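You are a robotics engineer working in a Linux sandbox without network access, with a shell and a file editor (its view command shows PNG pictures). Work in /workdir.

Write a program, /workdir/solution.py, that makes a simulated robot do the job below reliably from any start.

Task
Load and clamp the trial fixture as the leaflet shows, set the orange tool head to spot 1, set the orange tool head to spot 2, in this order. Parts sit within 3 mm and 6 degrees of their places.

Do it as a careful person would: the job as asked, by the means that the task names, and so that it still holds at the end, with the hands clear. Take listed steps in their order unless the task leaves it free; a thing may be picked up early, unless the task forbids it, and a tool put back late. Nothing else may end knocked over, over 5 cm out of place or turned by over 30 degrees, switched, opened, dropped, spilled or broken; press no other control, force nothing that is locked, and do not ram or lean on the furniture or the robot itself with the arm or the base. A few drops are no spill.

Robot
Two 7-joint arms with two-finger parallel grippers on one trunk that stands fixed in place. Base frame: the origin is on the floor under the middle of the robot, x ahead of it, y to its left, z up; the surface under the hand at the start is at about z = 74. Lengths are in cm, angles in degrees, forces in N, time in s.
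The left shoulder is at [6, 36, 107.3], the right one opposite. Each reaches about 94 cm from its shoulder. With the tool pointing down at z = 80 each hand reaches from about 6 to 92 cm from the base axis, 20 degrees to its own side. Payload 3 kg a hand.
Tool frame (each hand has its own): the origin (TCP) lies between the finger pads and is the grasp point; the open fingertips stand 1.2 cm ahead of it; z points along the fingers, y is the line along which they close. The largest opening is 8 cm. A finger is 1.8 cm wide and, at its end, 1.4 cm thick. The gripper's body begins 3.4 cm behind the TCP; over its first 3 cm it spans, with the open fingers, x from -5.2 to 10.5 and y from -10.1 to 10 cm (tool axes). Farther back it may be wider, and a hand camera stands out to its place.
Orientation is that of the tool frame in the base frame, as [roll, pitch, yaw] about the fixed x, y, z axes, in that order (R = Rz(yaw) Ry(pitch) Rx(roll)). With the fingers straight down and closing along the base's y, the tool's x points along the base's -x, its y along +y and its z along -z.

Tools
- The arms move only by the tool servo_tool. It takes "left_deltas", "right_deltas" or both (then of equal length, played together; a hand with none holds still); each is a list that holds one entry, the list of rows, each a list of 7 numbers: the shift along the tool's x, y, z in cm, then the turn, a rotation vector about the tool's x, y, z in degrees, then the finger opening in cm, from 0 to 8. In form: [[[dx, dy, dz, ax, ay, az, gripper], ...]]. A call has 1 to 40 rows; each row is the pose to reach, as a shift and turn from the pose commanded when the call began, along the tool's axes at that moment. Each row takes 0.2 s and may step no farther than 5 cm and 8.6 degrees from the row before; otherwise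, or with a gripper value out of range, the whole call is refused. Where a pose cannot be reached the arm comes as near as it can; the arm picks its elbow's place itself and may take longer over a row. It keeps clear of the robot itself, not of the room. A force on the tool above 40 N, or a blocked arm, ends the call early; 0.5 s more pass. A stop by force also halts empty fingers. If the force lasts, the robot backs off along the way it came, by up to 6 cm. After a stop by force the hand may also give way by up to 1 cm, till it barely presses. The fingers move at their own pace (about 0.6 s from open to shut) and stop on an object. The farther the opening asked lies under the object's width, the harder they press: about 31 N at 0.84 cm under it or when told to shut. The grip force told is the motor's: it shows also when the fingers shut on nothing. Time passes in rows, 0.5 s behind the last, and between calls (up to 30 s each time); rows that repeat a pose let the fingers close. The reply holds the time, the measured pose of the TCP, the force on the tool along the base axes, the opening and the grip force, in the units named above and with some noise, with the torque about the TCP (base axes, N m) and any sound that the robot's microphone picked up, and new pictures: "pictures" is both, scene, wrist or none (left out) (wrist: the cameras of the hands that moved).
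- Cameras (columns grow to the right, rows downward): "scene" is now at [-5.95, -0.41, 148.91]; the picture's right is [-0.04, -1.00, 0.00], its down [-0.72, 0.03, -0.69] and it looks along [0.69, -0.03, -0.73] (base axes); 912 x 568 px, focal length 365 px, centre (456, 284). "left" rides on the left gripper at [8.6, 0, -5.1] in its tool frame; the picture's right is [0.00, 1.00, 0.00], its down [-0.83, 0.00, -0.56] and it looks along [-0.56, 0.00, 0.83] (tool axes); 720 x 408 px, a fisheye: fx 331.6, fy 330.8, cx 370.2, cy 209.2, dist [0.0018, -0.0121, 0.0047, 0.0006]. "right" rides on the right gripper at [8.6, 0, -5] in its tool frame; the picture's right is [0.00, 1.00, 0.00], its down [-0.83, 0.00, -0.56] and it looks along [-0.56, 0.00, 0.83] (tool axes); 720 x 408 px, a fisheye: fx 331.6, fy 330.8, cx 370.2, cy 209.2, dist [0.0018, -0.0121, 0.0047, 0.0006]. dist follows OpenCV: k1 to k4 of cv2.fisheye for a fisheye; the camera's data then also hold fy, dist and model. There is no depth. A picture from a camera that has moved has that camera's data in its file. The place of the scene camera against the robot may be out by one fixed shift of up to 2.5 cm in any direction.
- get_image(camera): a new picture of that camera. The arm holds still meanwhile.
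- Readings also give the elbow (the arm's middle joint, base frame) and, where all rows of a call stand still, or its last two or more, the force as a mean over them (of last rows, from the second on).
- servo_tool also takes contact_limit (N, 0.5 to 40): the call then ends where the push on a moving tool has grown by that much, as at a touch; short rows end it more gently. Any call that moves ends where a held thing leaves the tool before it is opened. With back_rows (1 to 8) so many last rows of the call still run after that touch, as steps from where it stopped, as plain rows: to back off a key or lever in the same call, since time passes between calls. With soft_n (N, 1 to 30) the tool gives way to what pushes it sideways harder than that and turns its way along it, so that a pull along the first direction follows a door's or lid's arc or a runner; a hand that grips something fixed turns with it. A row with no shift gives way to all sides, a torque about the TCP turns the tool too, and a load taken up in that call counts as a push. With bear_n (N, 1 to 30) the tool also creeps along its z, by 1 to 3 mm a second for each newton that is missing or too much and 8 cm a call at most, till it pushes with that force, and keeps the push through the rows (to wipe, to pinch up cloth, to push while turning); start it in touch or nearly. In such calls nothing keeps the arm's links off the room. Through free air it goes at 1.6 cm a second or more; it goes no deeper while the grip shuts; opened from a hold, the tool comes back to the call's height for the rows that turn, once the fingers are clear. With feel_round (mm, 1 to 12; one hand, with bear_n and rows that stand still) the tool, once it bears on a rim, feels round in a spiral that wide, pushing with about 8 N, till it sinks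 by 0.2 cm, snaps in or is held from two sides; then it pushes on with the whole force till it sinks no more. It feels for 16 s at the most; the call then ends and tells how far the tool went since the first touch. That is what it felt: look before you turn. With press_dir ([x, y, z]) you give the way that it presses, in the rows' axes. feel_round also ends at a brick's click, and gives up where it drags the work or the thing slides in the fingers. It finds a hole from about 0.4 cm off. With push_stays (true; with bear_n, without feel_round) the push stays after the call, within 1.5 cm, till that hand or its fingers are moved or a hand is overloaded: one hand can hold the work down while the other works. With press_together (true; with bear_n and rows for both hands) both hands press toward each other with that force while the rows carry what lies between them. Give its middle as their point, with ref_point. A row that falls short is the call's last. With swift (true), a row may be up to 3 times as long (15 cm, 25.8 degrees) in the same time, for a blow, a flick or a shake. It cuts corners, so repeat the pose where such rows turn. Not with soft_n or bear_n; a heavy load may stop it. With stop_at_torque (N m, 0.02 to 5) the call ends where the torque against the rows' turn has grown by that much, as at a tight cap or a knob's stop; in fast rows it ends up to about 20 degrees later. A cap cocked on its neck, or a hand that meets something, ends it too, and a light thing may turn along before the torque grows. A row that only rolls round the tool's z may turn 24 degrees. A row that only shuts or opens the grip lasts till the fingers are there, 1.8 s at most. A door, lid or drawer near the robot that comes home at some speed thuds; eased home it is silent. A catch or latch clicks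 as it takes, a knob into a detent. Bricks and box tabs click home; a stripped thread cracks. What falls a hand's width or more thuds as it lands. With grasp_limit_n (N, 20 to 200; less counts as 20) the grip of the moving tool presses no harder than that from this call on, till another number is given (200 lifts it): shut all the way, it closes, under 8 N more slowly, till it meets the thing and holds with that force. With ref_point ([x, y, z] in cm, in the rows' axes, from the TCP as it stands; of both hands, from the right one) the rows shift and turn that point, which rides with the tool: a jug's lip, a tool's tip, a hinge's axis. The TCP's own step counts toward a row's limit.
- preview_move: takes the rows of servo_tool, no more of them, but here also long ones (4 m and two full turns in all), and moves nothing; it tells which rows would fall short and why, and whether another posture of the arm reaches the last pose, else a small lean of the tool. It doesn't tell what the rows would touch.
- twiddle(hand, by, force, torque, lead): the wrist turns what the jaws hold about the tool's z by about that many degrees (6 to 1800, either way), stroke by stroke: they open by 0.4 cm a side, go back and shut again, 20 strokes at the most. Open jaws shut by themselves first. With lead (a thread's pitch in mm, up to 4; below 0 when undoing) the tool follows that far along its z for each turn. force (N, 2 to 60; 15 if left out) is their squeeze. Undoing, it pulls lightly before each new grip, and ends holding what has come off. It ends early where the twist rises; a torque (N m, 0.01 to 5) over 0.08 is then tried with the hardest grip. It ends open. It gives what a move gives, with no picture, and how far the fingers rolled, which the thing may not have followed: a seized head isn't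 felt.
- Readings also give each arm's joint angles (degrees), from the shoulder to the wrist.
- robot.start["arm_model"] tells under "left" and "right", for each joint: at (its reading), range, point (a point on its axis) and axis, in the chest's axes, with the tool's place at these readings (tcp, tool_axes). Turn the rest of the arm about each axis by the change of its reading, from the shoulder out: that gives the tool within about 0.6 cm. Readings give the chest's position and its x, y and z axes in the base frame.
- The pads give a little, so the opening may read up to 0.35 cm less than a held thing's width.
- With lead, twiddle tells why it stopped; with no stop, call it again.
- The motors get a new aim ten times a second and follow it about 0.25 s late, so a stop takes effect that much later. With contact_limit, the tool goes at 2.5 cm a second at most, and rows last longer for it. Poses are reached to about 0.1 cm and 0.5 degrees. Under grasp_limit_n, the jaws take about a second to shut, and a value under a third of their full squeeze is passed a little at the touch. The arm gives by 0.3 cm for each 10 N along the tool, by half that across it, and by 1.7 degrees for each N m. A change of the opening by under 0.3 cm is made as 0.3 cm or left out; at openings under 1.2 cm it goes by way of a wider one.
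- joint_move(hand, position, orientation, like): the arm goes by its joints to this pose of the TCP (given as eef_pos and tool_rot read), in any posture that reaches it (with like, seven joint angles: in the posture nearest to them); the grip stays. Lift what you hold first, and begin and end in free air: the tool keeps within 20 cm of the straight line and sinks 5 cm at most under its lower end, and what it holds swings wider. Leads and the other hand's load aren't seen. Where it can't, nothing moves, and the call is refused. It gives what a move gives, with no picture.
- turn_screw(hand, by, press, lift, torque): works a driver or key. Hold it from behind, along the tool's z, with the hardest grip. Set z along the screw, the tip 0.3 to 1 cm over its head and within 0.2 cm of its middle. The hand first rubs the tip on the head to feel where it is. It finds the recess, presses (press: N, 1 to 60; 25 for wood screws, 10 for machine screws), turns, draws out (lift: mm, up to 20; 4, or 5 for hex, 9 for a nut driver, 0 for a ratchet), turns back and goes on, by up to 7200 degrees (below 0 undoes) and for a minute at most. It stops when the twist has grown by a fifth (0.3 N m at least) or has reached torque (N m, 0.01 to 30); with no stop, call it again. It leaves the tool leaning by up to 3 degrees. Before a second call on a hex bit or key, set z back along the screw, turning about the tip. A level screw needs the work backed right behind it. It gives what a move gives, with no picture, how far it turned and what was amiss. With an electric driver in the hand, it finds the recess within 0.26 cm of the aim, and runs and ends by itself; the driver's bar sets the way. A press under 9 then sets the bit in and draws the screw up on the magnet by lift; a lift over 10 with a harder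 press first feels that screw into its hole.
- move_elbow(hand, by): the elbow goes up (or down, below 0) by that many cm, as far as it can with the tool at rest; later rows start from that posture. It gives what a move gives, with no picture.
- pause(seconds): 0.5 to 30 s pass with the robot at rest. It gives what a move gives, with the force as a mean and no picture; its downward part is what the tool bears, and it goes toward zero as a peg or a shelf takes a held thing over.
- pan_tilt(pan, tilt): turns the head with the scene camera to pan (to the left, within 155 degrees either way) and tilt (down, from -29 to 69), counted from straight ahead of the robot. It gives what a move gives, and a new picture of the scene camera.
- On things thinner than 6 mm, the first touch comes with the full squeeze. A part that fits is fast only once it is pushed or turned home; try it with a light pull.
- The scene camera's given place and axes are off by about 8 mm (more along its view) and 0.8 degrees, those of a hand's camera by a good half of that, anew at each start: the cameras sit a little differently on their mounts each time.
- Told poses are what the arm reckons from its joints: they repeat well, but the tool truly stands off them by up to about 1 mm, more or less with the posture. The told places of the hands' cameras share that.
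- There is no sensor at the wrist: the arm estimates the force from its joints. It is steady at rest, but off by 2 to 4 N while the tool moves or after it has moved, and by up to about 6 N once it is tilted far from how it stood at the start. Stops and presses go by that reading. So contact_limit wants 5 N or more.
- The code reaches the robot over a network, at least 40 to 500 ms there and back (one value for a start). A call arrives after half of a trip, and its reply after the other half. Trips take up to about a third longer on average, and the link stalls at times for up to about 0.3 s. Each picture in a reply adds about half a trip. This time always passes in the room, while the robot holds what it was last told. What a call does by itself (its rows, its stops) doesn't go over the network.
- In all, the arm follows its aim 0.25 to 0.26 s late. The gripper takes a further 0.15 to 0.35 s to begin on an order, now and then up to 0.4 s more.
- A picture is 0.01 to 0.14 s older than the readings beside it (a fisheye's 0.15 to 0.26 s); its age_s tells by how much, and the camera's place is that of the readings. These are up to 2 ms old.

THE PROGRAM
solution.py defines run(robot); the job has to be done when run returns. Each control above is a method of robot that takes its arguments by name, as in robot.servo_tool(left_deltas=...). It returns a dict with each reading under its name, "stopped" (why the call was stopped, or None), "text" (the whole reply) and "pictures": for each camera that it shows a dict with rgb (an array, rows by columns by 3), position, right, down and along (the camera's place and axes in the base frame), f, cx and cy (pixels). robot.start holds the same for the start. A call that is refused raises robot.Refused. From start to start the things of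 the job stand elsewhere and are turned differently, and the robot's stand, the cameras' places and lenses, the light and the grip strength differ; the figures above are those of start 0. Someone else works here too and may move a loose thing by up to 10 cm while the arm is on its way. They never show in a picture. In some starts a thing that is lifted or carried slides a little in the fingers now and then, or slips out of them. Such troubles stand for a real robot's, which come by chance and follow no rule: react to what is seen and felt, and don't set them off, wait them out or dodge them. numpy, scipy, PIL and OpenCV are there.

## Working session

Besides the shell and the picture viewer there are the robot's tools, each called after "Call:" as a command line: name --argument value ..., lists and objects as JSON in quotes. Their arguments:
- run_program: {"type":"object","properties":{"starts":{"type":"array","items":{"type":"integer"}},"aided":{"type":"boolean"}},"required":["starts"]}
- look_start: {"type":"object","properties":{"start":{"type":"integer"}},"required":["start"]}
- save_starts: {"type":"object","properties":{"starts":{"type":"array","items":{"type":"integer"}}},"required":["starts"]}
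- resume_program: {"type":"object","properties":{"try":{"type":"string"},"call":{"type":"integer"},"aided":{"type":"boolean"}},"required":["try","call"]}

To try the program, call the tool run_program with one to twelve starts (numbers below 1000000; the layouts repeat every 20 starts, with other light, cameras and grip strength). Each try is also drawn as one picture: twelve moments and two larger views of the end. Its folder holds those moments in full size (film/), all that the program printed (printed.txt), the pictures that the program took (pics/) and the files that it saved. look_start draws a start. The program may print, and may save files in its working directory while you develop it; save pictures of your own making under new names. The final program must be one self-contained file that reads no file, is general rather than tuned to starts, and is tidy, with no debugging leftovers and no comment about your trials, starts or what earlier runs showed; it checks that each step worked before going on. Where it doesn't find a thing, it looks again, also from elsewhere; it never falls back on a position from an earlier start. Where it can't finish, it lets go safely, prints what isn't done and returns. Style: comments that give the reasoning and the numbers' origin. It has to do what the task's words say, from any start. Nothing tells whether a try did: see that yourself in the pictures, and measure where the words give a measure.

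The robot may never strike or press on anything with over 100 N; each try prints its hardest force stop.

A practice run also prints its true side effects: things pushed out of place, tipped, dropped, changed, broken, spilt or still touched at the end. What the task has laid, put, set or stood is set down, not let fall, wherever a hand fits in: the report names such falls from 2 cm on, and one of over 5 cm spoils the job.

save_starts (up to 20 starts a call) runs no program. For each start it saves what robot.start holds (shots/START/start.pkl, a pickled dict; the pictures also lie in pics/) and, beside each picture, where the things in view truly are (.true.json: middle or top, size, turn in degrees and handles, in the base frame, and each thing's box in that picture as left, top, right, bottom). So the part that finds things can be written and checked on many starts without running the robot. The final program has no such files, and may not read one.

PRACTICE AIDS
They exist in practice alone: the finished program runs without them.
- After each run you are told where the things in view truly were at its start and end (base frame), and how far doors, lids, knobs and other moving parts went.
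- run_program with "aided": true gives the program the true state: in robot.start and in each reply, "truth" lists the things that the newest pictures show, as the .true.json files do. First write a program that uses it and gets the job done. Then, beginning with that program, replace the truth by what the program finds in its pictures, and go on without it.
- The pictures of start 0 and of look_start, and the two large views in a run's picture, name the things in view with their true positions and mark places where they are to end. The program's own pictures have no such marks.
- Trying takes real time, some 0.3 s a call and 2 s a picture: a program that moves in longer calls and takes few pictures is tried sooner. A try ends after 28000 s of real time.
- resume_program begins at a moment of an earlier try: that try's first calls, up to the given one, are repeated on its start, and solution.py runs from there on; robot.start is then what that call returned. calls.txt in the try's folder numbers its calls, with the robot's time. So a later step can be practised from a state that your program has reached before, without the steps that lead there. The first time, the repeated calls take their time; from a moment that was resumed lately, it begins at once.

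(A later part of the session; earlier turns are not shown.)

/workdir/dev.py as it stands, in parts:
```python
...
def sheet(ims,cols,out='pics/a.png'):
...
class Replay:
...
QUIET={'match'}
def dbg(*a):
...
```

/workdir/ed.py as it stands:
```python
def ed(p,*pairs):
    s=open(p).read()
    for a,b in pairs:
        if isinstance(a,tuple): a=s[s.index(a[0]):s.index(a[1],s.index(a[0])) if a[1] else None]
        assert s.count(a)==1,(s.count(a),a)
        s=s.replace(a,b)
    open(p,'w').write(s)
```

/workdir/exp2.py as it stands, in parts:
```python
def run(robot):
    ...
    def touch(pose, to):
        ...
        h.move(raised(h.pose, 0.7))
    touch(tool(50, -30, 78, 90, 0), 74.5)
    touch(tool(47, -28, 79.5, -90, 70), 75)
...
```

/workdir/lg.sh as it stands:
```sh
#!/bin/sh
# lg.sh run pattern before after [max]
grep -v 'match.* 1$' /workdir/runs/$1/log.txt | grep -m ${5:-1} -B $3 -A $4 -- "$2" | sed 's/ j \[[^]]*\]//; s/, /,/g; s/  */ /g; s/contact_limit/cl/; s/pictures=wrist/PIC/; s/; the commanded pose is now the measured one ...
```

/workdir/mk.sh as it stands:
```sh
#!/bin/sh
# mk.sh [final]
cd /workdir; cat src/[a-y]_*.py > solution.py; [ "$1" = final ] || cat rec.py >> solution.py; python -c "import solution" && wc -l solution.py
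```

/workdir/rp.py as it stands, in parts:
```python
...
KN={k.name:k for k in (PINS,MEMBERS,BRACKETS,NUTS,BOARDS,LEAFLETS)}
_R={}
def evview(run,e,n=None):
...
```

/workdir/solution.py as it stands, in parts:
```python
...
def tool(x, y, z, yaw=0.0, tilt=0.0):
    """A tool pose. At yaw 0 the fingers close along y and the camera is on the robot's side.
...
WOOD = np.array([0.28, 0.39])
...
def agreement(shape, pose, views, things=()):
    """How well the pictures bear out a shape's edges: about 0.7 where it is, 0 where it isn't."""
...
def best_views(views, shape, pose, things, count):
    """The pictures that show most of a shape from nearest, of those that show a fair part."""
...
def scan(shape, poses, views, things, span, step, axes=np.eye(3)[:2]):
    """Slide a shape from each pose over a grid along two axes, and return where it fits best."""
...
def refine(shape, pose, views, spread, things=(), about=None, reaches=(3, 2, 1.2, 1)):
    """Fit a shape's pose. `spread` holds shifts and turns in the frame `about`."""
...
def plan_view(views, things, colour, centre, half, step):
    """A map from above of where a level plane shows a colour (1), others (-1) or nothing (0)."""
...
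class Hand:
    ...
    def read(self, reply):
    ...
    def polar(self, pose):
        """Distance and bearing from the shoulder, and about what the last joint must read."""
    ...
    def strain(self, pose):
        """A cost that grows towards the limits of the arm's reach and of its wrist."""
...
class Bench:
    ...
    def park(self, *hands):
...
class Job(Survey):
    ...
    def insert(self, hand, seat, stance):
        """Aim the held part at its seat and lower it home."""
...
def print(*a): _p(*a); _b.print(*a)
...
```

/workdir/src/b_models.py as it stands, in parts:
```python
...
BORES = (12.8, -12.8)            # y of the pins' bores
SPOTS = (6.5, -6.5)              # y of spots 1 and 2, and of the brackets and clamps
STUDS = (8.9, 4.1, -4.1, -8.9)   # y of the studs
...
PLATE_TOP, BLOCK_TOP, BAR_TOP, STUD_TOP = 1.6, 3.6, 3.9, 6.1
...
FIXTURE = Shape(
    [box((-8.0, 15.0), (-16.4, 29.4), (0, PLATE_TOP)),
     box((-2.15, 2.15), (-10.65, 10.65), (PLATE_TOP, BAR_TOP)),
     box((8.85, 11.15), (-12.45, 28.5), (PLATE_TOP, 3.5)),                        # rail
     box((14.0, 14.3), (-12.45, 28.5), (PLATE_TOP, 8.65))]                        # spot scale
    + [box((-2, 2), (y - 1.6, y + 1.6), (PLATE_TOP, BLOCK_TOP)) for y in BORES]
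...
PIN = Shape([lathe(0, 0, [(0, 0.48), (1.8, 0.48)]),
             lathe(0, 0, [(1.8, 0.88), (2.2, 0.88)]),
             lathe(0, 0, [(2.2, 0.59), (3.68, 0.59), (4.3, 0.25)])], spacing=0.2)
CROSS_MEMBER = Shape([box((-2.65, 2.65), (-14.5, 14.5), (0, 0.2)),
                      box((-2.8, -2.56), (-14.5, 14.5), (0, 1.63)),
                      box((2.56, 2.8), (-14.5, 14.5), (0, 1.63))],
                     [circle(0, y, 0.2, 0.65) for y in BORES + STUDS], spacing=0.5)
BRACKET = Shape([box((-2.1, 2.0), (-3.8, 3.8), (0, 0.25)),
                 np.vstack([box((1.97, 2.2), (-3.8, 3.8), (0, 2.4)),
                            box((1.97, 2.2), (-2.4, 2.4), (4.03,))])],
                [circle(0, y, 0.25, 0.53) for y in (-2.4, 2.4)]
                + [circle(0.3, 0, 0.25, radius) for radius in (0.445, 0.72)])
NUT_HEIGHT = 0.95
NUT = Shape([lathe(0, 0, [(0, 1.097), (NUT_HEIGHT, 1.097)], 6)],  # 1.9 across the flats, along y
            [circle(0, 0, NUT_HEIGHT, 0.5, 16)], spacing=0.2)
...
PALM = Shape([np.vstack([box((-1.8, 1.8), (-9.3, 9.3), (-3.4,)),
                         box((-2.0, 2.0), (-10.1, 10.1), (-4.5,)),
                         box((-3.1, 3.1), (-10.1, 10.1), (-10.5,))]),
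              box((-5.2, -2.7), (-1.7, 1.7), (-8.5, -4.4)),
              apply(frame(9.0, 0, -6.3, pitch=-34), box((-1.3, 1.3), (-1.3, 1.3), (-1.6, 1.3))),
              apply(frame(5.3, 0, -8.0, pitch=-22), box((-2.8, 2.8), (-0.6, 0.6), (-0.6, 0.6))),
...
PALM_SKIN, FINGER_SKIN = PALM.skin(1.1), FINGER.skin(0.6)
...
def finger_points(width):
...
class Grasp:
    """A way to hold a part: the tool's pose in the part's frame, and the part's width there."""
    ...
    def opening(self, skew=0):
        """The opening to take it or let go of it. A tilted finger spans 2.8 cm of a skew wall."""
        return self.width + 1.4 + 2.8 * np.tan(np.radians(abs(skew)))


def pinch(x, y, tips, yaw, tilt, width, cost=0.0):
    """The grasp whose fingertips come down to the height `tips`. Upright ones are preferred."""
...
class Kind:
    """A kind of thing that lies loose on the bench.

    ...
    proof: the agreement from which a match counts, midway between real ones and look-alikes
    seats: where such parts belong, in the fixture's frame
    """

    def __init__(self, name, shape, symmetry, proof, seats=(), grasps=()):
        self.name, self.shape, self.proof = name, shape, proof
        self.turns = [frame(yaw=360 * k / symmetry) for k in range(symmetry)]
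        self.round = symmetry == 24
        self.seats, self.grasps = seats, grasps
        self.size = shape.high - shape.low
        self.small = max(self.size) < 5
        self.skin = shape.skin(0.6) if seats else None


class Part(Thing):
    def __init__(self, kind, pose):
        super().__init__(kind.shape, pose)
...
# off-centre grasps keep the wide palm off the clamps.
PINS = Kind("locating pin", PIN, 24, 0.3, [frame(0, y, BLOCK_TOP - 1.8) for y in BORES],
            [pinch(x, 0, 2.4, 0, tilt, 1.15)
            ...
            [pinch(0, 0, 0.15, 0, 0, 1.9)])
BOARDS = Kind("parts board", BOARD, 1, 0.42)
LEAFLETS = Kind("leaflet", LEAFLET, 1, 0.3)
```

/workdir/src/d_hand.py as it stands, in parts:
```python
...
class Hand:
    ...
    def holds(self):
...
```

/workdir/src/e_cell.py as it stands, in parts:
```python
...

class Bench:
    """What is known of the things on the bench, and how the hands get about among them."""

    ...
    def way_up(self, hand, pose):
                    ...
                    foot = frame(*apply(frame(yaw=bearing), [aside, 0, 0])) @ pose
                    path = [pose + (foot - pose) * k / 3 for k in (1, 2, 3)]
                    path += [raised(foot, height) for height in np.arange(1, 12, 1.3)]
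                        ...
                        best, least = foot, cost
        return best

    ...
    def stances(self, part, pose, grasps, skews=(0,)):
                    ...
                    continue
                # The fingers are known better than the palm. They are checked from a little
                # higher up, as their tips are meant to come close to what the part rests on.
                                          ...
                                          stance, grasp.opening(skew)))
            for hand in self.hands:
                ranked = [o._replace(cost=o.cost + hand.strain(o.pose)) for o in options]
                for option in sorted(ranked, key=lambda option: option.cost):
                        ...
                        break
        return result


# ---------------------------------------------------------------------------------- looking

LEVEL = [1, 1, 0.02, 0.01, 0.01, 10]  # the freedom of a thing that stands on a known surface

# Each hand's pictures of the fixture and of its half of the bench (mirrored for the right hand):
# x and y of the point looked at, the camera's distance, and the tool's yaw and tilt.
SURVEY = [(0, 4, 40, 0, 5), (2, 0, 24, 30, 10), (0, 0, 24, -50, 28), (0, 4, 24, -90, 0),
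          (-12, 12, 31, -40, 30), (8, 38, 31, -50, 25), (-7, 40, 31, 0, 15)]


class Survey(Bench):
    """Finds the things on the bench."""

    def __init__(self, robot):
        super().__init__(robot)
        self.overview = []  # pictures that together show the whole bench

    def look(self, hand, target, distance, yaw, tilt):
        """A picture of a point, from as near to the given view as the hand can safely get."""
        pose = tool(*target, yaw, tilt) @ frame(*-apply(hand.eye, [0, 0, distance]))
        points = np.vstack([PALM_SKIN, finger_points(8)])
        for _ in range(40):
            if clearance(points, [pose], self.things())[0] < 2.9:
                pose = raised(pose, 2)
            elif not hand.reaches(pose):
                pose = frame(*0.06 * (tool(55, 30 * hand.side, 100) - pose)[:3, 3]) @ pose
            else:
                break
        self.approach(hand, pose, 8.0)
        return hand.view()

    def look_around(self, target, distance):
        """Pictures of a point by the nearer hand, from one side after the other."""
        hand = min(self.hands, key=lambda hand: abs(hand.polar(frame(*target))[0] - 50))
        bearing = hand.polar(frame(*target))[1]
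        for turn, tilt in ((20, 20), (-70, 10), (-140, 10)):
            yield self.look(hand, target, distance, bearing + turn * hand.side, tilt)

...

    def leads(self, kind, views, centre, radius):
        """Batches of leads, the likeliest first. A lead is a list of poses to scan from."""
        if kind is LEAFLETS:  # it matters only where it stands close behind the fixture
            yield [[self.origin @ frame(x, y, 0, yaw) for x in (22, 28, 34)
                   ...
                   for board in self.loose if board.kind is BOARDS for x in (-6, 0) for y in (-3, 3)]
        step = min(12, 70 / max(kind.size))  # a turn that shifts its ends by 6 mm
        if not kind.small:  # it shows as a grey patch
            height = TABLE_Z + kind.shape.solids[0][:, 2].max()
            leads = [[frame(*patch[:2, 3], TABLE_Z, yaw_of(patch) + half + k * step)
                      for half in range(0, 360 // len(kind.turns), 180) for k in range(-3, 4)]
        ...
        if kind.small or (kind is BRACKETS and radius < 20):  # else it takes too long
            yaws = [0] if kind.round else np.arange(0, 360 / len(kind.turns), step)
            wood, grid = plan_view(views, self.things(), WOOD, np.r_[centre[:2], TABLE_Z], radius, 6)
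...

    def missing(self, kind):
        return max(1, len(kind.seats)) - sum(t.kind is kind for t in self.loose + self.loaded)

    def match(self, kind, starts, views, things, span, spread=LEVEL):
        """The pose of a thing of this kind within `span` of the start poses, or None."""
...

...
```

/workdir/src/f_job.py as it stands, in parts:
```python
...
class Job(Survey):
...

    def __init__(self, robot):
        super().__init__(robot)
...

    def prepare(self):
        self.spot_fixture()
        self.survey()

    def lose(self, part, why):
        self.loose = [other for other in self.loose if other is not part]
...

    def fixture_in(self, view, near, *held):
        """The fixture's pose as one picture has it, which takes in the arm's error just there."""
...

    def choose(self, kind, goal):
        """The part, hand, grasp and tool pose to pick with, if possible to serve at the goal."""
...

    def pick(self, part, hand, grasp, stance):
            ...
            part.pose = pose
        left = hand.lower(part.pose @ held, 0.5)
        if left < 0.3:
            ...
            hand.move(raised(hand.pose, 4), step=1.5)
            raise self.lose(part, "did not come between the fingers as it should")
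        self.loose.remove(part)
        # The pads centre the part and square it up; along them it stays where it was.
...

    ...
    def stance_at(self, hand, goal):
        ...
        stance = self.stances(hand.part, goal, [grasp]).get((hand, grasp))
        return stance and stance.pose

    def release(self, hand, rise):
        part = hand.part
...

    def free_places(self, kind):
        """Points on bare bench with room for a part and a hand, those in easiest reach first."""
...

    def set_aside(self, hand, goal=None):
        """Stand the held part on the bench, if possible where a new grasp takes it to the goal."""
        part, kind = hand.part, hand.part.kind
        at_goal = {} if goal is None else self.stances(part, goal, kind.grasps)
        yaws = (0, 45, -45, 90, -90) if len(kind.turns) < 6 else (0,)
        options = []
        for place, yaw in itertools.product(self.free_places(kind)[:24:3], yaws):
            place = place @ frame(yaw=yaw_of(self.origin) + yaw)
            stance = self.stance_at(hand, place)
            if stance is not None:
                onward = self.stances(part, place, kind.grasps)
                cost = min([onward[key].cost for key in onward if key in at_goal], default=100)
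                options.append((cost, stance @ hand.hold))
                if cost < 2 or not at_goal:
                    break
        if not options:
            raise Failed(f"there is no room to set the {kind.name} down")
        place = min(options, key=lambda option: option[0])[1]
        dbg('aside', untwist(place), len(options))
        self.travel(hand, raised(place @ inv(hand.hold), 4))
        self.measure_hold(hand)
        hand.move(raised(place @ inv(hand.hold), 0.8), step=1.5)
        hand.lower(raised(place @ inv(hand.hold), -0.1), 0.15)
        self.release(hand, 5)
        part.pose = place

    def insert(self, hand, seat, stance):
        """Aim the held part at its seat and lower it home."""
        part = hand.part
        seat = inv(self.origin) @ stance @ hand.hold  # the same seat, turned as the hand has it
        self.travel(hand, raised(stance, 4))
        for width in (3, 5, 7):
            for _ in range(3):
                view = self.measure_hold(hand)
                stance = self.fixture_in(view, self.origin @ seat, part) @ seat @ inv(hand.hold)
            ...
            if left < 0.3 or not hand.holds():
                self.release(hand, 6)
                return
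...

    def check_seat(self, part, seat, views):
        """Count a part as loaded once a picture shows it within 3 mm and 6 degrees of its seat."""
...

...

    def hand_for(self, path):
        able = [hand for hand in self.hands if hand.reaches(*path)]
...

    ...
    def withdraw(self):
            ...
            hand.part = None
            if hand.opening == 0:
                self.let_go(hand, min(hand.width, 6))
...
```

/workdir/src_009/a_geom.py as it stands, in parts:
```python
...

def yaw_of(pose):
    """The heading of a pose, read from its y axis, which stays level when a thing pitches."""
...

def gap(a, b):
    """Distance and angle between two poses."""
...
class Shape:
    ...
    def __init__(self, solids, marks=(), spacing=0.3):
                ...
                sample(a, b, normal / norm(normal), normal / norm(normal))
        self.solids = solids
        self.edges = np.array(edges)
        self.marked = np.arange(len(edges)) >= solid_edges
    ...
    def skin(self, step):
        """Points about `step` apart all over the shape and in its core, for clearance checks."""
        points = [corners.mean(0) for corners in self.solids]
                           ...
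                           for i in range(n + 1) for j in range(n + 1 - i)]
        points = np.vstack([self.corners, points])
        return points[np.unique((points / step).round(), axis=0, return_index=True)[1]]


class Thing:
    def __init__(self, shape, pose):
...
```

```bash
cd /workdir && grep -B1 touch runs/011_start0/log.txt | cut -c1-200; tail -3 runs/011_start0/printed.txt; ls runs/011_start0/pics
```

```text
   # 7 18.8 r [49.98, -29.95, 76.98] [-180.0, -0.1, -90.0] w 2.04 f [0.6, 0.1, 1.2] j [2, 22, 4, 146, -8, 12, -76]  
  . touch 2.98 0.1 3.0 1.78
--
   # 12 35.3 r [47.01, -27.95, 77.77] [178.6, -70.1, 91.7] w 2.04 f [-0.1, -0.7, 2.2] j [-15, 34, 3, 135, 73, 72, 12]  
  . touch 3.77 70.11 0.36 2.48
--
   # 18 48.8 r [47.02, -28.05, 78.15] [178.2, -75.6, 91.7] w 2.04 f [-1.2, -1.3, 2.2] j [-17, 36, 2, 133, 73, 77, 10]  
  . touch 4.15 75.61 0.19 2.94
--
   # 22 57.9 r [47.06, -27.95, 77.11] [179.6, -59.9, 90.2] w 2.04 f [-1.0, -1.2, 0.5] j [-13, 30, 4, 138, 74, 60, 14]  
  . touch 3.11 59.9 0.81 1.7
--
   # 27 76.6 r [46.96, -30.07, 76.62] [-180.0, 41.7, -90.3] w 2.04 f [-1.6, -0.8, 0.2] j [16, 25, -18, 141, 78, 51, -161]  
  . touch 2.62 41.7 -0.24 1.11
--
   # 32 87.8 r [46.98, -30.01, 75.47] [180.0, 31.7, -89.9] w 2.04 f [-0.1, -0.4, -0.6] j [18, 25, -15, 142, 77, 39, -157]  
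  . touch 1.47 31.7 0.38 -0.03
000_left.json
000_left.png
000_right.json
000_right.png
000_scene.json
000_scene.png
020_scene.json
020_scene.png
039_scene.json
039_scene.png
```

```bash
cd /workdir && ./lg.sh 011_start0 'contact_limit' 0 1 9 | grep -v '^--'; python - <<'E'
from dev import *
a=np.array(Image.open('runs/011_start0/pics/020_scene.png'))[200:440,500:760,:3];b=np.array(Image.open('runs/011_start0/pics/039_scene.png'))[200:440,500:760,:3]
sheet([cv2.resize(x,None,fx=2.5,fy=2.5,interpolation=cv2.INTER_CUBIC) for x in (a,b)],2)
E
```

```text
 # 6 17.7 r [49.98,-29.95,76.98] [-180.0,-0.1,-90.0] w 2.04 f [0.6,0.0,1.2] cl=6 row 10 TOUCH
 # 7 18.8 r [49.98,-29.95,76.98] [-180.0,-0.1,-90.0] w 2.04 f [0.6,0.1,1.2] 
 # 11 34.2 r [47.01,-27.94,77.73] [178.3,-69.7,91.9] w 2.04 f [0.1,-0.4,0.4] cl=6 row 15 TOUCH
 # 12 35.3 r [47.01,-27.95,77.77] [178.6,-70.1,91.7] w 2.04 f [-0.1,-0.7,2.2] 
 # 17 47.7 r [47.06,-28.07,78.15] [177.5,-75.8,92.1] w 2.04 f [-1.8,-0.4,0.7] cl=6 row 16 TOUCH
 # 18 48.8 r [47.02,-28.05,78.15] [178.2,-75.6,91.7] w 2.04 f [-1.2,-1.3,2.2] 
 # 21 56.8 r [47.07,-27.93,77.11] [179.6,-59.9,90.2] w 2.04 f [-0.4,-1.6,0.3] cl=6 row 13 TOUCH
 # 22 57.9 r [47.06,-27.95,77.11] [179.6,-59.9,90.2] w 2.04 f [-1.0,-1.2,0.5] 
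 # 26 75.6 r [46.96,-30.07,76.62] [-180.0,41.6,-90.2] w 2.04 f [-1.6,-1.3,0.5] cl=6 row 23 TOUCH
 # 27 76.6 r [46.96,-30.07,76.62] [-180.0,41.7,-90.3] w 2.04 f [-1.6,-0.8,0.2] 
 # 31 86.8 r [46.97,-30.02,75.47] [180.0,31.7,-89.9] w 2.04 f [0.0,-0.1,-0.7] cl=6 row 20 TOUCH
 # 32 87.8 r [46.98,-30.01,75.47] [180.0,31.7,-89.9] w 2.04 f [-0.1,-0.4,-0.6] 
```

View /workdir/pics/a.png

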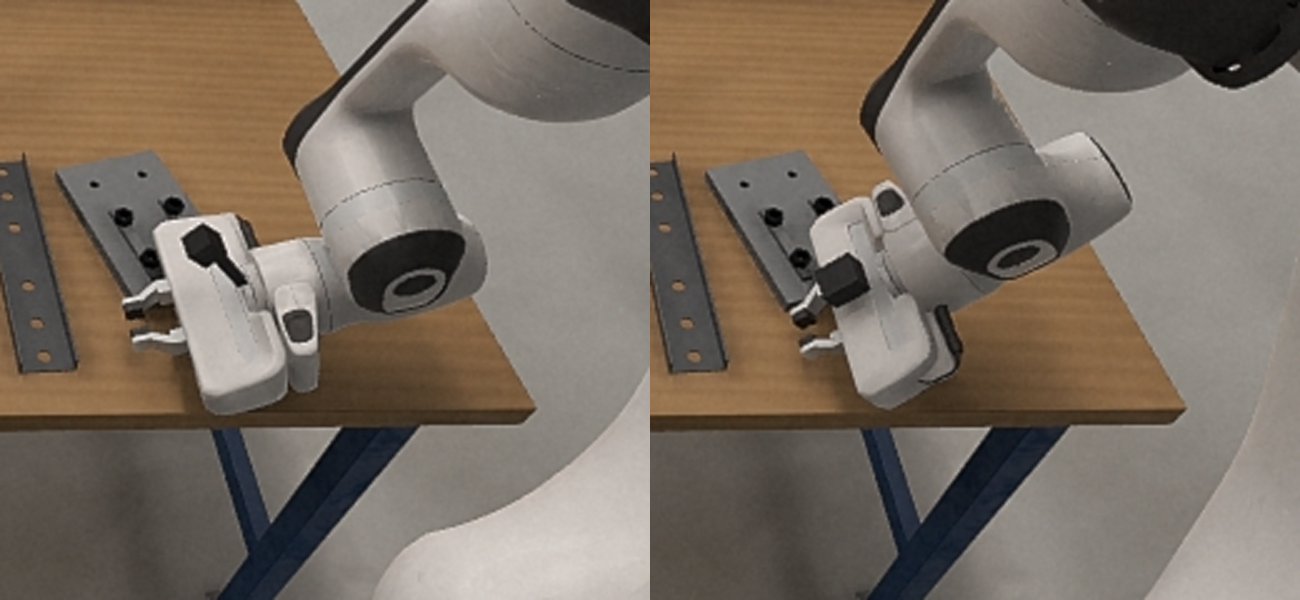

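```bash
cd /workdir && python - <<'E'
s=open('exp2.py').read()
s=s[:s.index('    touch(tool(50')]+'''    touch(tool(44, -43, 78.5, -90, 70), 75)
    touch(tool(44, -43, 78.5, -90, 78), 75)
    rb.get_image(camera='scene')
    job.park(h)
'''
open('exp2.py','w').write(s)
E
./mk.sh && cat exp2.py >> solution.py
```

```text
1434 solution.py
```

Call:
run_program --starts '[0]' --aided true

```text
start 0: the program ran to its end; ended at 37 s after 14 calls; force stops 0; side effects: none; picture: runs/012_start0/film.png
truly, at the start (base frame, cm): locating pin middle [55.5, -11.3, 76.1], turned 45.0 degrees; seat bracket middle [70.3, 47.2, 76.0], turned 104.0 degrees; locating pin middle [44.0, -9.3, 76.1], turned -70.0 degrees; seat bracket middle [47.1, 29.3, 76.0], turned 127.0 degrees; short cross member middle [59.1, -18.7, 74.8], turned 3.0 degrees; black weld nut middle [56.2, -31.3, 77.1], turned -75.0 degrees; black weld nut middle [57.7, -37.1, 77.1], turned -58.0 degrees; black weld nut middle [61.9, -29.7, 77.1], turned -41.0 degrees; black weld nut middle [63.5, -35.5, 77.1], turned -24.0 degrees; orange tool head middle [69.5, 32.5, 84.5], slid to 0.0 (shut 0.0, open 34.5); left toggle clamp middle [53.5, 13.5, 81.8], turned to 85.0 degrees (shut 0.0, open 85.0); right toggle clamp middle [53.5, 0.5, 81.8], turned to 85.0 degrees (shut 0.0, open 85.0); grey parts board middle [62.7, -32.6, 75.3], turned -75.0 degrees
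truly, at the end (base frame, cm): locating pin middle [55.5, -11.3, 76.1], turned 45.0 degrees; seat bracket middle [70.3, 47.2, 76.0], turned 104.0 degrees; locating pin middle [44.0, -9.3, 76.1], turned -70.0 degrees; seat bracket middle [47.1, 29.3, 76.0], turned 127.0 degrees; short cross member middle [59.1, -18.7, 74.8], turned 3.0 degrees; black weld nut middle [56.2, -31.3, 77.1], turned -75.0 degrees; black weld nut middle [57.7, -37.1, 77.1], turned -58.0 degrees; black weld nut middle [61.9, -29.7, 77.1], turned -41.0 degrees; black weld nut middle [63.5, -35.5, 77.1], turned -24.0 degrees; orange tool head middle [69.5, 32.5, 84.5], slid to 0.0 (shut 0.0, open 34.5); grey parts board middle [62.7, -32.6, 75.3], turned -75.0 degrees
truly, parts that move: orange tool head slides from 0 (shut) to 345 (open) mm: 0 at the start, 0 to 0 on the way, 0 at the end; left toggle clamp turns from 0 (shut) to 85 (open) degrees: 85 at the start, 85 to 85 on the way, 85 at the end; right toggle clamp turns from 0 (shut) to 85 (open) degrees: 85 at the start, 85 to 85 on the way, 85 at the end
```

```bash
cd /workdir && grep -B2 '\. touch' runs/012_start0/log.txt | cut -c1-170; tail -3 runs/012_start0/printed.txt
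```

```text
   # 6 19.6 r [43.96, -43.0, 77.29] [180.0, -69.8, 89.9] w 2.04 f [-1.6, -1.2, 0.3] j [-37, 37, 4, 129, 52, 76, 13] contact_limit=6 stopped in row 12 (right hand): the fo
   # 7 20.8 r [43.96, -43.0, 77.29] [-179.9, -69.8, 89.9] w 2.04 f [-1.6, -1.7, 0.4] j [-37, 37, 4, 129, 52, 76, 14]  
  . touch 3.29 69.8 -0.07 2.01
--
   # 10 27.5 r [43.99, -43.01, 78.13] [-179.8, -78.1, 89.7] w 2.04 f [-1.6, -1.2, 0.3] j [-38, 40, 3, 125, 52, 85, 13] contact_limit=6 stopped in row 5 (right hand): the 
   # 11 28.6 r [43.99, -43.02, 78.13] [-179.8, -78.1, 89.7] w 2.04 f [-1.7, -0.9, 0.3] j [-38, 40, 3, 125, 52, 85, 13]  
  . touch 4.13 78.1 -0.05 2.98
```

```bash
cd /workdir && cp -r src src_010 && python - <<'E'
from ed import ed
ed('src/a_geom.py',
('''def gap(a, b):''','''def lean_of(pose):
    """The angle of a pose's z axis from upright."""
    return np.degrees(np.arccos(np.clip(pose[2, 2], -1, 1)))


def gap(a, b):'''),
('''        self.solids = solids
''','''        self.solids, self.marks = solids, marks
'''),
('''        """Points about `step` apart all over the shape and in its core, for clearance checks."""''',
'''        """Points about `step` apart all over the shape but for its holes, for clearance checks."""'''),
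('''        points = np.vstack([self.corners, points])
''','''        points = np.vstack([self.corners, points])
        for rim in self.marks:
            centre = rim.mean(0)
            points = points[norm((points - centre)[:, :2], axis=1) > norm(rim[0] - centre) + 0.2]
'''))
ed('src/b_models.py',
(('''    seats: where such parts belong''','        self.size = shape.high'),'''    seats: where such parts belong, in the fixture's frame
    grasps: the ways to hold one that stands upright
    falls: the pitch and roll in which one may come to lie after a slip, the likeliest first
    waists: where a fallen one can be pinched, closing along the y axis of each
    steady: the lean from which one safely drops back onto its foot
    """

    def __init__(self, name, shape, symmetry, proof, seats=(), grasps=(), falls=(), waists=(),
                 steady=25):
        self.name, self.shape, self.proof = name, shape, proof
        self.turns = [frame(yaw=360 * k / symmetry) for k in range(symmetry)]
        self.round = symmetry == 24
        self.seats, self.grasps = seats, grasps
        self.falls, self.waists, self.steady = falls, waists, steady
'''),
(('PINS = Kind(','BOARDS = Kind'),'''# A fallen pin lies on its collar and its tip, and one that leans by 12 degrees topples.
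PINS = Kind(
    "locating pin", PIN, 24, 0.3, seats=[frame(0, y, BLOCK_TOP - 1.8) for y in BORES],
    grasps=[pinch(x, 0, 2.4, 0, tilt, 1.15) for x, tilt in ((0, 0), (0, 15), (0.3, 20), (0.3, 35))],
    falls=[(pitch, 0) for pitch in (99, 72, 126, 45, 20)],
    waists=[Grasp(frame(z=3.75), 1.15), Grasp(frame(z=2.0), 1.76), Grasp(frame(z=0.5), 0.96)],
    steady=7)
MEMBERS = Kind(
    "cross member", CROSS_MEMBER, 2, 0.45, seats=[frame(z=4.0)],
    grasps=[pinch(0, y, 0.25, 90, tilt, 5.6, abs(y) / 2)
            for y in (-3, -1.5, 0, 1.5, 3) for tilt in (-15, 0, 18)]
    + [pinch(x, 0, 0.35, 90, 0, 0.24, 1.5) for x in (-2.68, 2.68)],
    falls=[(0, 0), (0, 5), (0, -5), (24, 0), (-24, 0), (0, 12), (0, -12), (180, 0), (156, 0),
           (-156, 0)],
    waists=[Grasp(frame(x, y, 1.1, 90), width) for y in (-2, 0, 2)
            for x, width in ((0, 5.6), (-2.68, 0.24), (2.68, 0.24))])
BRACKETS = Kind(
    "seat bracket", BRACKET, 1, 0.48, seats=[frame(0, y, 4.2) for y in SPOTS],
    grasps=[pinch(2.08, y, tips, yaw, tilt, 0.23, abs(y) / 8 + tips - 2.1)
            for y in (-2, -1, 0, 1, 2) for tips in (2.1, 2.7) for yaw in (-90, 90)
            for tilt in (-18, 0, 18, 35, 50)],
    falls=[(24, 0), (-24, 0), (0, 18), (0, -18), (90, 0), (55, 0), (-135, 0), (0, 40), (0, -40)],
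    waists=[Grasp(frame(2.08, y, 3.0, 90), 0.23) for y in (-2, 0, 2)]
    + [Grasp(frame(-1.2, 0, 0.12, roll=90), 0.25), Grasp(frame(1.5, 0, 0.6), 7.6)], steady=40)
NUTS = Kind(
    "weld nut", NUT, 6, 0.45, seats=[frame(0, y, 4.45) for y in STUDS],
    grasps=[pinch(0, 0, 0.15, 0, 0, 1.9)],
    falls=[(0, 30), (30, 0), (0, 90), (0, 60), (60, 0)],
    waists=[Grasp(frame(z=0.5), 1.9), Grasp(frame(z=0.5, yaw=30), 2.1),
            Grasp(frame(z=0.5, roll=90), NUT_HEIGHT)], steady=40)
'''),
('return self.width + 1.4 + 2.8 * np.tan(np.radians(abs(skew)))','return min(8.0, self.width + 1.4 + 2.8 * np.tan(np.radians(abs(skew))))'))
ed('src/a_geom.py',
('''def yaw_of(pose):''','''def resting(pose, points):
    """The pose, shifted so that these points of its frame stand on the origin."""
    points = apply(pose, points)
    return frame(*-points.mean(0)[:2], -points[:, 2].min()) @ pose


def yaw_of(pose):'''))
ed('src/e_cell.py',
(('                    path = [pose + (foot - pose)','        return best'),'''                    across = np.linspace(pose, foot, int(2 * aside) + 1)
                    room = clearance(points, [raised(foot, height) for height in
                                              np.arange(1, 12, 1.3)], things, 1.3)
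                    cost = 0.15 * aside + ((1.3 - room) ** 2).sum() + 10 * (room < 0.3).sum()
                    if cost < least and (not aside or clearance(points, across, things).min() > 0.2):
                        best, least = foot, cost
'''),
(('                # The fingers are known better','            for hand in self.hands:\n                ranked'),'''                room = elbow_room(stance, grasp.opening(skew), things)
                squared = raised(stance @ inv(grasp.pose), 0.7)
                if room > 0.6 and (not skew or clearance(part.kind.skin, [squared], things)[0] > 0.4):
                    options.append(Stance(3 * (1.6 - room) ** 2 + abs(skew) / 15 + grasp.cost,
                                          stance, grasp.opening(skew)))
'''),
('''class Bench:
''','''def elbow_room(pose, opening, things):
    """The room, up to 1.6, round a hand that comes straight down to a pose.

    The fingers are known better than the palm. They are checked from a little higher up, as
    their tips are meant to come close to what the part rests on.
    """
    above = [raised(pose, height) for height in (0.7, 2.7, 4.7)]
    return min(clearance(finger_points(opening), above, things, 1.2).min() + 0.4,
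               clearance(PALM_SKIN, [pose, above[2]], things, 1.6).min())


def footing(kind, hold):
    """The tool pose, over a place on the bench, that stands a held part up there, or None."""
    points = np.vstack([apply(hold, kind.shape.corners), finger_points(0)])
    poses = [resting(tool(0, 0, 0, 0, tilt), points) for tilt in range(-40, 71)]
    best = min((pose for pose in poses if apply(pose, PALM.corners)[:, 2].min() > 0.35),
               key=lambda pose: lean_of(pose @ hold))
    return best if lean_of(best @ hold) < kind.steady else None


class Bench:
'''),
('''        return result


# ------''','''        return result

    def pinches(self, part):
        """The same for a part that has fallen, with grasps made up for the way it lies.

        The hand may roll less than the part does, as the closing fingers turn it the rest.
        """
        things, result = [*self.things(part), part], {}
        for waist in part.kind.waists:
            lines = [part.pose @ turn @ waist.pose for turn in part.kind.turns]
            lines.sort(key=lambda line: abs(line[2, 1]))
            if len(lines) < 6:  # else its symmetry already turns the hand round
                lines += [line @ frame(yaw=180) for line in lines]
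            for line in lines[:2] if part.kind.round else lines:
                slope = np.degrees(np.arcsin(np.clip(line[2, 1], -1, 1)))
                level = frame(*line[:3, 3], yaw_of(line))
                for roll, tilt in itertools.product(range(-30, 31, 10), (-30, -15, 0, 20, 40)):
                    skew = abs(slope - roll)
                    if skew > min(30, 45 / waist.width) or abs(roll - slope / 2) > abs(slope) / 2 + 5:
                        continue
                    # The fingers go as deep as they can without touching what the part lies on.
                    opening, rolled = waist.opening(skew), level @ frame(roll=roll)
                    poses = [rolled @ tool(0, 0, z, 0, tilt) for z in np.arange(0.3, 1.1, 0.05)]
                    free = clearance(finger_points(opening), poses, things, 0.2) > 0.07
                    pose = poses[free.argmax()]
                    room = elbow_room(pose, opening, things) if free.any() else 0
                    if room > 0.5:
                        squared = rolled @ inv(level @ frame(roll=slope)) @ part.pose
                        grasp = Grasp(inv(squared) @ pose, waist.width)
                        cost = (3 * (1.6 - room) ** 2 + skew / 10 + abs(tilt) / 40
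                                + free.argmax() / 10)
                        for hand in self.hands:
                            if hand.reaches(pose, raised(pose, 10)):
                                result[hand, grasp] = Stance(cost + hand.strain(pose), pose, opening)
        return result


# ------'''),
('''LEVEL = [1, 1, 0.02, 0.01, 0.01, 10]  # the freedom of a thing that stands on a known surface
''','''LEVEL = [1, 1, 0.02, 0.01, 0.01, 10]  # the freedom of a thing that stands on a known surface
FALLEN = [1, 1, 0.5, 10, 10, 10]      # and of one that lies anyhow
'''),
('''        self.overview = []  # pictures that together show the whole bench
''','''        self.overview = []                         # pictures of the whole bench as it was at first
        self.lost = collections.defaultdict(list)  # for each kind, the poses where one went missing
'''),
(('    def leads(self, kind','        if kind is LEAFLETS'),'''    def tiles(self, views, centre, radius):
        """Places 6 cm apart, on or beside the bench's wood, on each surface that is there."""
        wood, grid = plan_view(views, self.things(), WOOD, np.r_[centre[:2], TABLE_Z], radius, 6)
        return [frame(*point[:2], height)
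                for point in grid[cv2.dilate(wood, np.ones((3, 3), np.uint8)) > -0.5]
                if any(20 < hand.polar(frame(*point))[0] < 90 for hand in self.hands)
                for height in self.levels(point)]

    def leads(self, kind, views, centre, radius):
        """Batches of leads to upright things, the likeliest first. A lead is a list of poses."""
'''),
(('        step = min(12, 70 / max','        if not kind.small:'),''),
('yaw_of(patch) + half + k * step)','yaw_of(patch) + half + k * kind.yaw_step)'),
(('            yaws = [0] if kind.round','    def missing'),'''            yaws = [0] if kind.round else np.arange(0, 360 / len(kind.turns), kind.yaw_step)
            yield [[tile @ frame(yaw=yaw) for yaw in yaws]
                   for tile in self.tiles(views, centre, radius)]

    def fallen_leads(self, kind, views, lost, radius):
        """The same for a part that may have tumbled from the pose where it was lost."""
        spin = 25 if kind is MEMBERS else 180  # the long cross member hardly turns as it falls
        yaws = yaw_of(lost) + np.arange(-spin, spin, kind.yaw_step)
        tiles = self.tiles(views, lost[:3, 3], radius)
        for pitch, roll in kind.falls if radius < 20 else kind.falls[:1]:
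            rests = [resting(frame(0, 0, 0, yaw, pitch, roll), kind.shape.corners) for yaw in yaws]
            yield [[tile @ rest for rest in rests] for tile in tiles]

'''),
(('    def match(self, kind',None),'''    def forget(self, part):
        self.loose = [other for other in self.loose if other is not part]
        self.lost[part.kind].insert(0, part.pose)

    def match(self, kind, starts, views, things, span, spread):
        """The pose of a thing of this kind within `span` of the start poses, or None."""
        pose = scan(kind.shape, starts, views, things, span, span / 12)
        if spread is FALLEN:
            pose = refine(kind.shape, pose, views, spread, things, reaches=(5, 4, 3, 3))
        elif kind.round:
            spread = [*spread[:5], 0.001]
        pose = refine(kind.shape, pose, views, spread, things)
        dbg('match', kind.name, untwist(pose), agreement(kind.shape, pose, views, things), len(views), span)
        return pose if agreement(kind.shape, pose, views, things) > kind.proof else None

    def confirm(self, part, views, span):
        """Measure a part anew, or forget it if it is gone. Returns whether it is still there."""
        spread = LEVEL if lean_of(part.pose) < 0.5 else FALLEN
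        pose = self.match(part.kind, [part.pose], views, self.things(part), span, spread)
        if pose is None:
            self.forget(part)
        else:
            part.pose = pose
        return pose is not None

    def follow(self, kind, starts, views, spread):
        """Follow up a lead. Returns the agreement and the pose, if the pictures bear it out."""
        shape, things = kind.shape, self.things()
        shown = best_views(views, shape, starts[len(starts) // 2], [], 3)
        pose = scan(shape, starts, shown, things, 3.3, 0.275)
        if agreement(shape, pose, shown, things) < 0.1:
            return None
        shown = best_views(views, shape, pose, things, 4)
        if len(shown) < (2 if kind.small else 1):  # in one picture any screw looks like a pin
            return None
        pose = self.match(kind, [pose], shown, things, 1, spread)
        # A real part rests on something and reaches into nothing.
        if pose is None or kind.seats and abs(clearance(kind.skin, [pose], things)[0]) > 0.3:
            return None
        score = agreement(shape, pose, shown, things)
        if spread is FALLEN:  # edges that were there before it fell are not its own
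            score -= agreement(shape, pose, best_views(self.overview, shape, pose, things, 3), things)
        return (score, pose) if score > 0.8 * kind.proof else None

    def collect(self, kind, batches, views, spread):
        """Follow up leads, batch by batch, till nothing of this kind is missing."""
        for leads in batches if self.missing(kind) else ():
            found = filter(None, [self.follow(kind, starts, views, spread) for starts in leads])
            for score, pose in sorted(found, key=lambda find: -find[0]):
                part = Part(kind, pose)
                if self.missing(kind) and all(
                        norm(part.middle - other.middle) > min(kind.size[:2]) * 0.9
                        for other in self.loose + self.loaded if other.kind is kind):
                    self.loose.append(part)
                    dbg('found', kind.name, part.middle, yaw_of(pose), lean_of(pose), score)
            if not self.missing(kind):
                break

    def take_stock(self, views, centre, radius):
        """Forget what the pictures show to be gone, and search them for all that is missing."""
        for part in list(self.loose):
            shown = best_views(views, part.shape, part.pose, self.things(part), 3)
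            if shown and part.kind is not LEAFLETS and norm(part.middle - centre) < radius + 10:
                self.confirm(part, shown, 0.6)
        for kind in (LEAFLETS, BOARDS, MEMBERS, BRACKETS, NUTS, PINS):  # large things hide small
            self.collect(kind, self.leads(kind, views, centre, radius), views, LEVEL)

    def survey(self, turn=0):
        """Look over the whole bench with both hands; `turn` gives other points of view."""
        overview = []
        for hand in self.hands:
            views = []
            for x, y, distance, yaw, tilt in SURVEY:
                views.append(self.look(hand, apply(self.origin, [x, y * hand.side, 0]), distance,
                                       (yaw + turn) * hand.side, tilt))
                if len(views) == 1 and not self.overview:
                    # The scene camera's error is undone before the hand goes down.
                    starts = [self.origin @ frame(yaw=yaw) for yaw in (-3, -1.5, 0, 1.5, 3)]
                    self.origin = refine(FIXTURE, scan(FIXTURE, starts, views, [], 7, 0.4), views,
                                         LEVEL, reaches=(8, 5, 3, 2))
            if not self.overview:
                self.calibrate(hand, views)
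            overview += views
        self.take_stock(overview, apply(self.origin, BENCH_MIDDLE), 72)
        return overview

    def search(self, kind):
        """Look for parts near where they were lost, from several sides, and then everywhere."""
        turn = next(self.other_sides)
        for lost in self.lost[kind][:self.missing(kind)]:
            centre, views = np.r_[lost[:2, 3], TABLE_Z + 1], []
            for view in self.look_around(centre, 27, turn):
                views.append(view)
                if len(views) > 1:
                    self.take_stock(views, centre, 12)
                if len(views) > 2:
                    leads = self.fallen_leads(kind, views, lost, 12 if kind.small else 6)
                    self.collect(kind, leads, views, FALLEN)
                if not self.missing(kind):
                    return
        views = self.survey(turn - 35)
        if kind is PINS:  # only they roll far
            leads = self.fallen_leads(kind, views, self.origin @ frame(*BENCH_MIDDLE), 72)
            self.collect(kind, leads, views, FALLEN)
'''),
('''        self.lost = collections''','''        self.other_sides = itertools.cycle((0, 50, -25))  # so that no search repeats the last one
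        self.lost = collections'''),
('''    def look_around(self, target, distance):''','''    def look_around(self, target, distance, turn=0):'''),
('''        for turn, tilt in ((20, 20), (-70, 10), (-140, 10)):
            yield self.look(hand, target, distance, bearing + turn * hand.side, tilt)''',
'''        for yaw, tilt in ((20, 20), (-70, 10), (-140, 10)):
            yield self.look(hand, target, distance, bearing + (yaw + turn) * hand.side, tilt)'''),
('''# Each hand's pictures of the fixture''','''BENCH_MIDDLE = (0, -12, 0)  # in the fixture's frame; the search reaches 72 cm to all sides

# Each hand's pictures of the fixture'''))
E
cat > t29.py <<'E'
"""cases: state at each search of run 010, from replay"""
from dev import *
cases=[]
for run in sorted(glob.glob('runs/010*')):
    run=run[5:]; src=open(f'runs/{run}/solution.py').read(); G={}; exec(src,G); rb=Replay(run)
    class Rec:
        def __new__(c,r): return r
    G['_Rec']=Rec; G['open']=lambda *a:None; G['_p']=lambda *a:None; G['dbg']=lambda *a:None; G['print']=lambda *a:None
    ts=G['Survey'].take_stock
    def take(job,views,centre,radius):
        if radius<20:
            ns=[k for k in range(rb.n+1) if rb.rec[k][1].get('pictures')]; T={}
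            for k in ns[-3:]:
                for x in rb.rec[k][2]['truth']: T[x['name'],tuple(x['centre'])]=x
            kind=sys._getframe(1).f_locals['kind'].name
            cases.append(dict(run=run,ns=ns[-3:],ov=ns[:14],kind=kind,centre=centre,yaw=last[0],origin=job.origin,eyes={h.name:h.eye for h in job.hands},truth=list(T.values()),
               loose=[(p.kind.name,p.pose) for p in job.loose],loaded=[(p.kind.name,p.pose) for p in job.loaded]))
        ts(job,views,centre,radius)
    last=[0]; ld=G['Job'].load
    def load(job,*a):
        for h in job.hands:
            if h.part: last[0]=yaw_of(h.pose@h.hold)
        return ld(job,*a)
    G['Survey'].take_stock=take; G['Job'].load=load
    try: G['run'](rb)
    except (AssertionError,IndexError) as e: print('diverged',run,e)
    print(run,len(cases),flush=True)
pickle.dump(cases,open('cases10.pkl','wb'))
E
timeout 570 python t29.py
```

```text
010_start61 3
010_start63 6
010_start65 10
010_start67 13
010_start68 16
010_start70 19
```

```bash
cd /workdir && (OMP_NUM_THREADS=1 nohup python t29.py > o3 2>&1 &) ; sleep 5; python - <<'E'
from ed import ed
ed('src/b_models.py',
('''        self.small = max(self.size) < 5
''','''        self.small = max(self.size) < 5
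        self.yaw_step = min(12, 70 / max(self.size))  # a turn that shifts its ends by 6 mm
'''))
ed('src/f_job.py',
(('    def __init__(self, robot):','    def fixture_in'),'''    def prepare(self):
        self.spot_fixture()
        self.overview = self.survey()

'''),
(('    def choose(self','        left = hand.lower(part.pose'),'''    def options(self, part, at_goal):
        """Ways to pick a part up: cost, part, hand, grasp and stance.

        Each time that the part will have to be set down on its way costs 100.
        """
        kind, options = part.kind, []
        if lean_of(part.pose) < 8:
            skews = (0, -12, 12, -24, 24, -36, 36) if kind is BRACKETS else (0,)
            for key, stance in self.stances(part, part.pose, kind.grasps, skews).items():
                options.append((stance.cost + at_goal.get(key, [100])[0], part, *key, stance))
        if not options:
            for key, stance in self.pinches(part).items():
                stands = footing(kind, inv(key[1].pose)) is not None
                options.append((stance.cost + (100 if stands else 200), part, *key, stance))
        return options

    def choose(self, kind, goal):
        """The best option to serve a goal. A part that fell on the fixture is taken first."""
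        at_goal = self.stances(Part(kind, goal), goal, kind.grasps)
        parts = [part for part in self.loose if part.kind is kind]
        in_the_way = [part for part in parts if part.pose[2, 3] > TABLE_Z + 1 and
                      FIXTURE.distance(apply(inv(self.origin), [part.pose[:3, 3]]))[0] < 1.5]
        options = [option for part in in_the_way or parts for option in self.options(part, at_goal)]
        if not options:
            for part in in_the_way or parts:  # it may have been seen wrongly
                self.forget(part)
            raise Failed(f"no {kind.name} is found where a hand can take it")
        best = min(options, key=lambda option: option[0])
        dbg('choose', kind.name, best[0], best[2].name, best[3].pose[:3, 3], best[4].pose[:3, 3], 'yaw', yaw_of(best[4].pose), 'tilt', np.degrees(np.arcsin(best[4].pose[2, 0])), best[4].opening)
        return best[1:]

    def pick(self, part, hand, grasp, stance):
        held = inv(part.pose) @ stance.pose
        self.approach(hand, raised(stance.pose, 8), stance.opening)
        # Someone may move the part at any time, so it is measured again up to the last moment.
        for span in (1.2, 0.4):
            if span < 1:
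                hand.move(raised(part.pose @ held, 3), step=2)
            if not self.confirm(part, [hand.view()], span):
                raise Failed(f"the {part.kind.name} is no longer where it was")
'''),
('''            raise self.lose(part, "did not come between the fingers as it should")
''','''            self.forget(part)
            raise Failed(f"the {part.kind.name} did not come between the fingers as it should")
'''),
('''        return stance and stance.pose
''','''        return stance.pose if stance and hand.grasp in hand.part.kind.grasps else None
'''),
(('    def release(self','    def free_places'),'''    def release(self, hand):
        """Let go of the held part, which counts as lost till it is seen again."""
        hand.part.pose = hand.pose @ hand.hold
        self.forget(hand.part)
        hand.part = None
        hand.set_fingers(hand.grasp.opening(), lift=0.2)  # which takes the push off the fingertips
        hand.move(raised(hand.pose, 1), raised(hand.pose, 5.8), step=2)

    def take_up(self):
        """Sort out what a setback has left in the hands. Returns the hand that holds a part."""
        for hand in self.hands:
            if hand.part and not hand.holds():
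                self.forget(Part(hand.part.kind, hand.pose @ hand.hold))
                hand.part = None
            elif hand.part and hand.reply["stopped"] and clearance(
                    hand.part.kind.skin, [hand.pose @ hand.hold], self.things())[0] < 0.5:
                self.release(hand)  # it has caught on something, which is not to be forced
        return next((hand for hand in self.hands if hand.part), None)

'''),
(('    def set_aside(self','    def insert('),'''    def set_aside(self, hand, goal=None):
        """Set the held part on the bench, where and as a new grasp best takes it to the goal.

        If the hand cannot tilt far enough to stand it up, it is laid down as it lay before.
        """
        part, kind = hand.part, hand.part.kind
        at_goal = {} if goal is None else self.stances(part, goal, kind.grasps)
        over = footing(kind, hand.hold)
        stands = over is not None
        if not stands:
            over = resting(hand.pose, apply(hand.hold, part.shape.corners))
        things, options = self.things(), []
        for place, yaw in itertools.product(self.free_places(kind)[:60:3], range(0, 360, 30)):
            pose = place @ frame(yaw=yaw) @ over
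            if elbow_room(pose, 7, things) > 0.3 and hand.reaches(pose, raised(pose, 10)):
                lies = pose @ hand.hold
                if stands:
                    lies = frame(*lies[:2, 3], TABLE_Z, yaw_of(lies))
                onward = [option[0] for option in self.options(Part(kind, lies), at_goal)]
                options.append((min(onward, default=300) + hand.strain(pose), pose, lies))
                if len(options) > 40 or options[-1][0] < 3 + len(options) / 4 or goal is None:
                    break
        if not options:
            raise Failed(f"there is no room to set the {kind.name} down")
        _, pose, lies = min(options, key=lambda option: option[0])
        dbg('aside', _, pose[:3, 3], yaw_of(pose), lean_of(pose @ hand.hold), len(options))
        self.travel(hand, raised(pose, 3))
        hand.move(raised(pose, 1), step=1.5)
        hand.lower(raised(pose, -0.1), 0.15)
        self.release(hand)
        if hand.grasp in kind.grasps:  # then it stands just where it was put
            self.loose.append(Part(kind, lies))

'''),
('self.release(hand, 6)','self.release(hand)'),
(('    def check_seat(self','    def hand_for'),'''    def check_seat(self, kind, seat, views):
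        """Count a part as loaded if a picture shows it within 3 mm and 6 degrees of its seat."""
        for view in views:
            goal = self.fixture_in(view, self.origin @ seat) @ seat
            pose = self.match(kind, [goal], [view], self.things(), 0.12,
                              [0.03, 0.03, 0.1, 0.3, 0.3, 5])
            if pose is not None: dbg('seat', untwist(inv(goal) @ pose))
            if pose is not None and np.all(np.array(gap(goal, pose)) < (0.3, 6)):
                self.loaded.append(Part(kind, self.origin @ seat))
                del self.lost[kind][0]
                return True
        return False

    def load(self, kind, seat):
        """Bring one part into its seat, carrying on from wherever the last attempt broke off."""
        goal = self.origin @ seat
        for _ in range(4):  # a part may need to be set down to change the grasp or the hand
            hand = self.take_up()
            if hand is None:
                if self.missing(kind):
                    fell_near = any(norm((pose - goal)[:2, 3]) < 4 for pose in self.lost[kind][:1])
                    if fell_near and self.check_seat(kind, seat, self.look_around(goal[:3, 3], 18)):
                        return
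                    self.search(kind)
                part, hand, grasp, stance = self.choose(kind, goal)
                self.pick(part, hand, grasp, stance)
            stance = self.stance_at(hand, goal)
            if stance is None:
                self.set_aside(hand, goal)
                continue
            self.insert(hand, seat, stance)
            if not self.check_seat(kind, seat, [hand.view()]):
                raise Failed(f"the {kind.name} is not seen in its seat")
            return
        raise Failed(f"no grasp takes the {kind.name} to its seat")

'''),
(('''        for hand in self.hands:
            if hand.holds():
                self.set_aside''','            if hand.opening == 0'),'''        holder = self.take_up()
        if holder:
            self.set_aside(holder)
        for hand in self.hands:
'''))
E
sleep 400; cat o3
```

```text
010_start61 3
010_start63 6
010_start65 10
010_start67 13
010_start68 16
010_start70 19
```

```bash
cd /workdir && cat > t30.py <<'E'
from rp import *
import rp
QUIET.update(['found','choose'])
C=pickle.load(open('cases10.pkl','rb'))
def case(i):
    c=C[i]; run=c['run']
    if run not in rp._R: rp._R.clear()
    V=[evview(run,c,n) for n in c['ns']]
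    class Rb: start=rp._R[run][0][2]
    job=Job(Rb); job.origin=c['origin']; job.overview=[evview(run,c,n) for n in c['ov']]
    job.loose=[Part(KN[k],p) for k,p in c['loose']]; job.loaded=[Part(KN[k],p) for k,p in c['loaded']]
    return c,job,V
if __name__=='__main__':
  for i in map(int,sys.argv[1:]):
    c,job,V=case(i); kind=KN[c['kind']]; t0=time.time(); old=list(job.loose)
    job.lost[kind]=[frame(*c['centre'],c['yaw'])]; job.look_around=lambda *a:iter(V)
    n0=sum(p.kind is kind for p in job.loose); job.missing=lambda k:(k is kind)*(n0+1-sum(p.kind is kind for p in job.loose))
    def no(*a): raise Failed
    job.survey=no
    try: job.search(kind)
    except Failed: print(i,c['run'][4:],kind.name,'NOT FOUND',round(time.time()-t0),flush=True); continue
    p=job.loose[-1]; t=min([x for x in c['truth'] if kind.name in x['name']],key=lambda x:norm(x['centre']-p.middle)); t1=time.time()
    O=sorted(job.options(p,{}),key=lambda o:o[0]); sh=best_views(V,p.shape,p.pose,job.things(p),3)
    print(i,c['run'][4:],kind.name,f'{t1-t0:.0f}s',apply(inv(job.origin),p.middle).round(1),'err',(p.middle-t['centre']).round(1),f"lean {lean_of(p.pose):.0f}/{t['tilt']} a{agreement(p.shape,p.pose,sh,job.things(p)):.2f}",len(O),
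          O and f"{O[0][0]:.0f} w{O[0][3].width} t{np.degrees(np.arcsin(O[0][4].pose[2,0])):.0f} r{np.degrees(np.arcsin(O[0][4].pose[2,1])):.0f}",f'{time.time()-t1:.0f}s',flush=True)
E
while pgrep -f t29.py >/dev/null; do sleep 5; done; cat o3
```

```text
010_start61 3
010_start63 6
010_start65 10
010_start67 13
010_start68 16
010_start70 19
010_start76 36
010_start78 40
```

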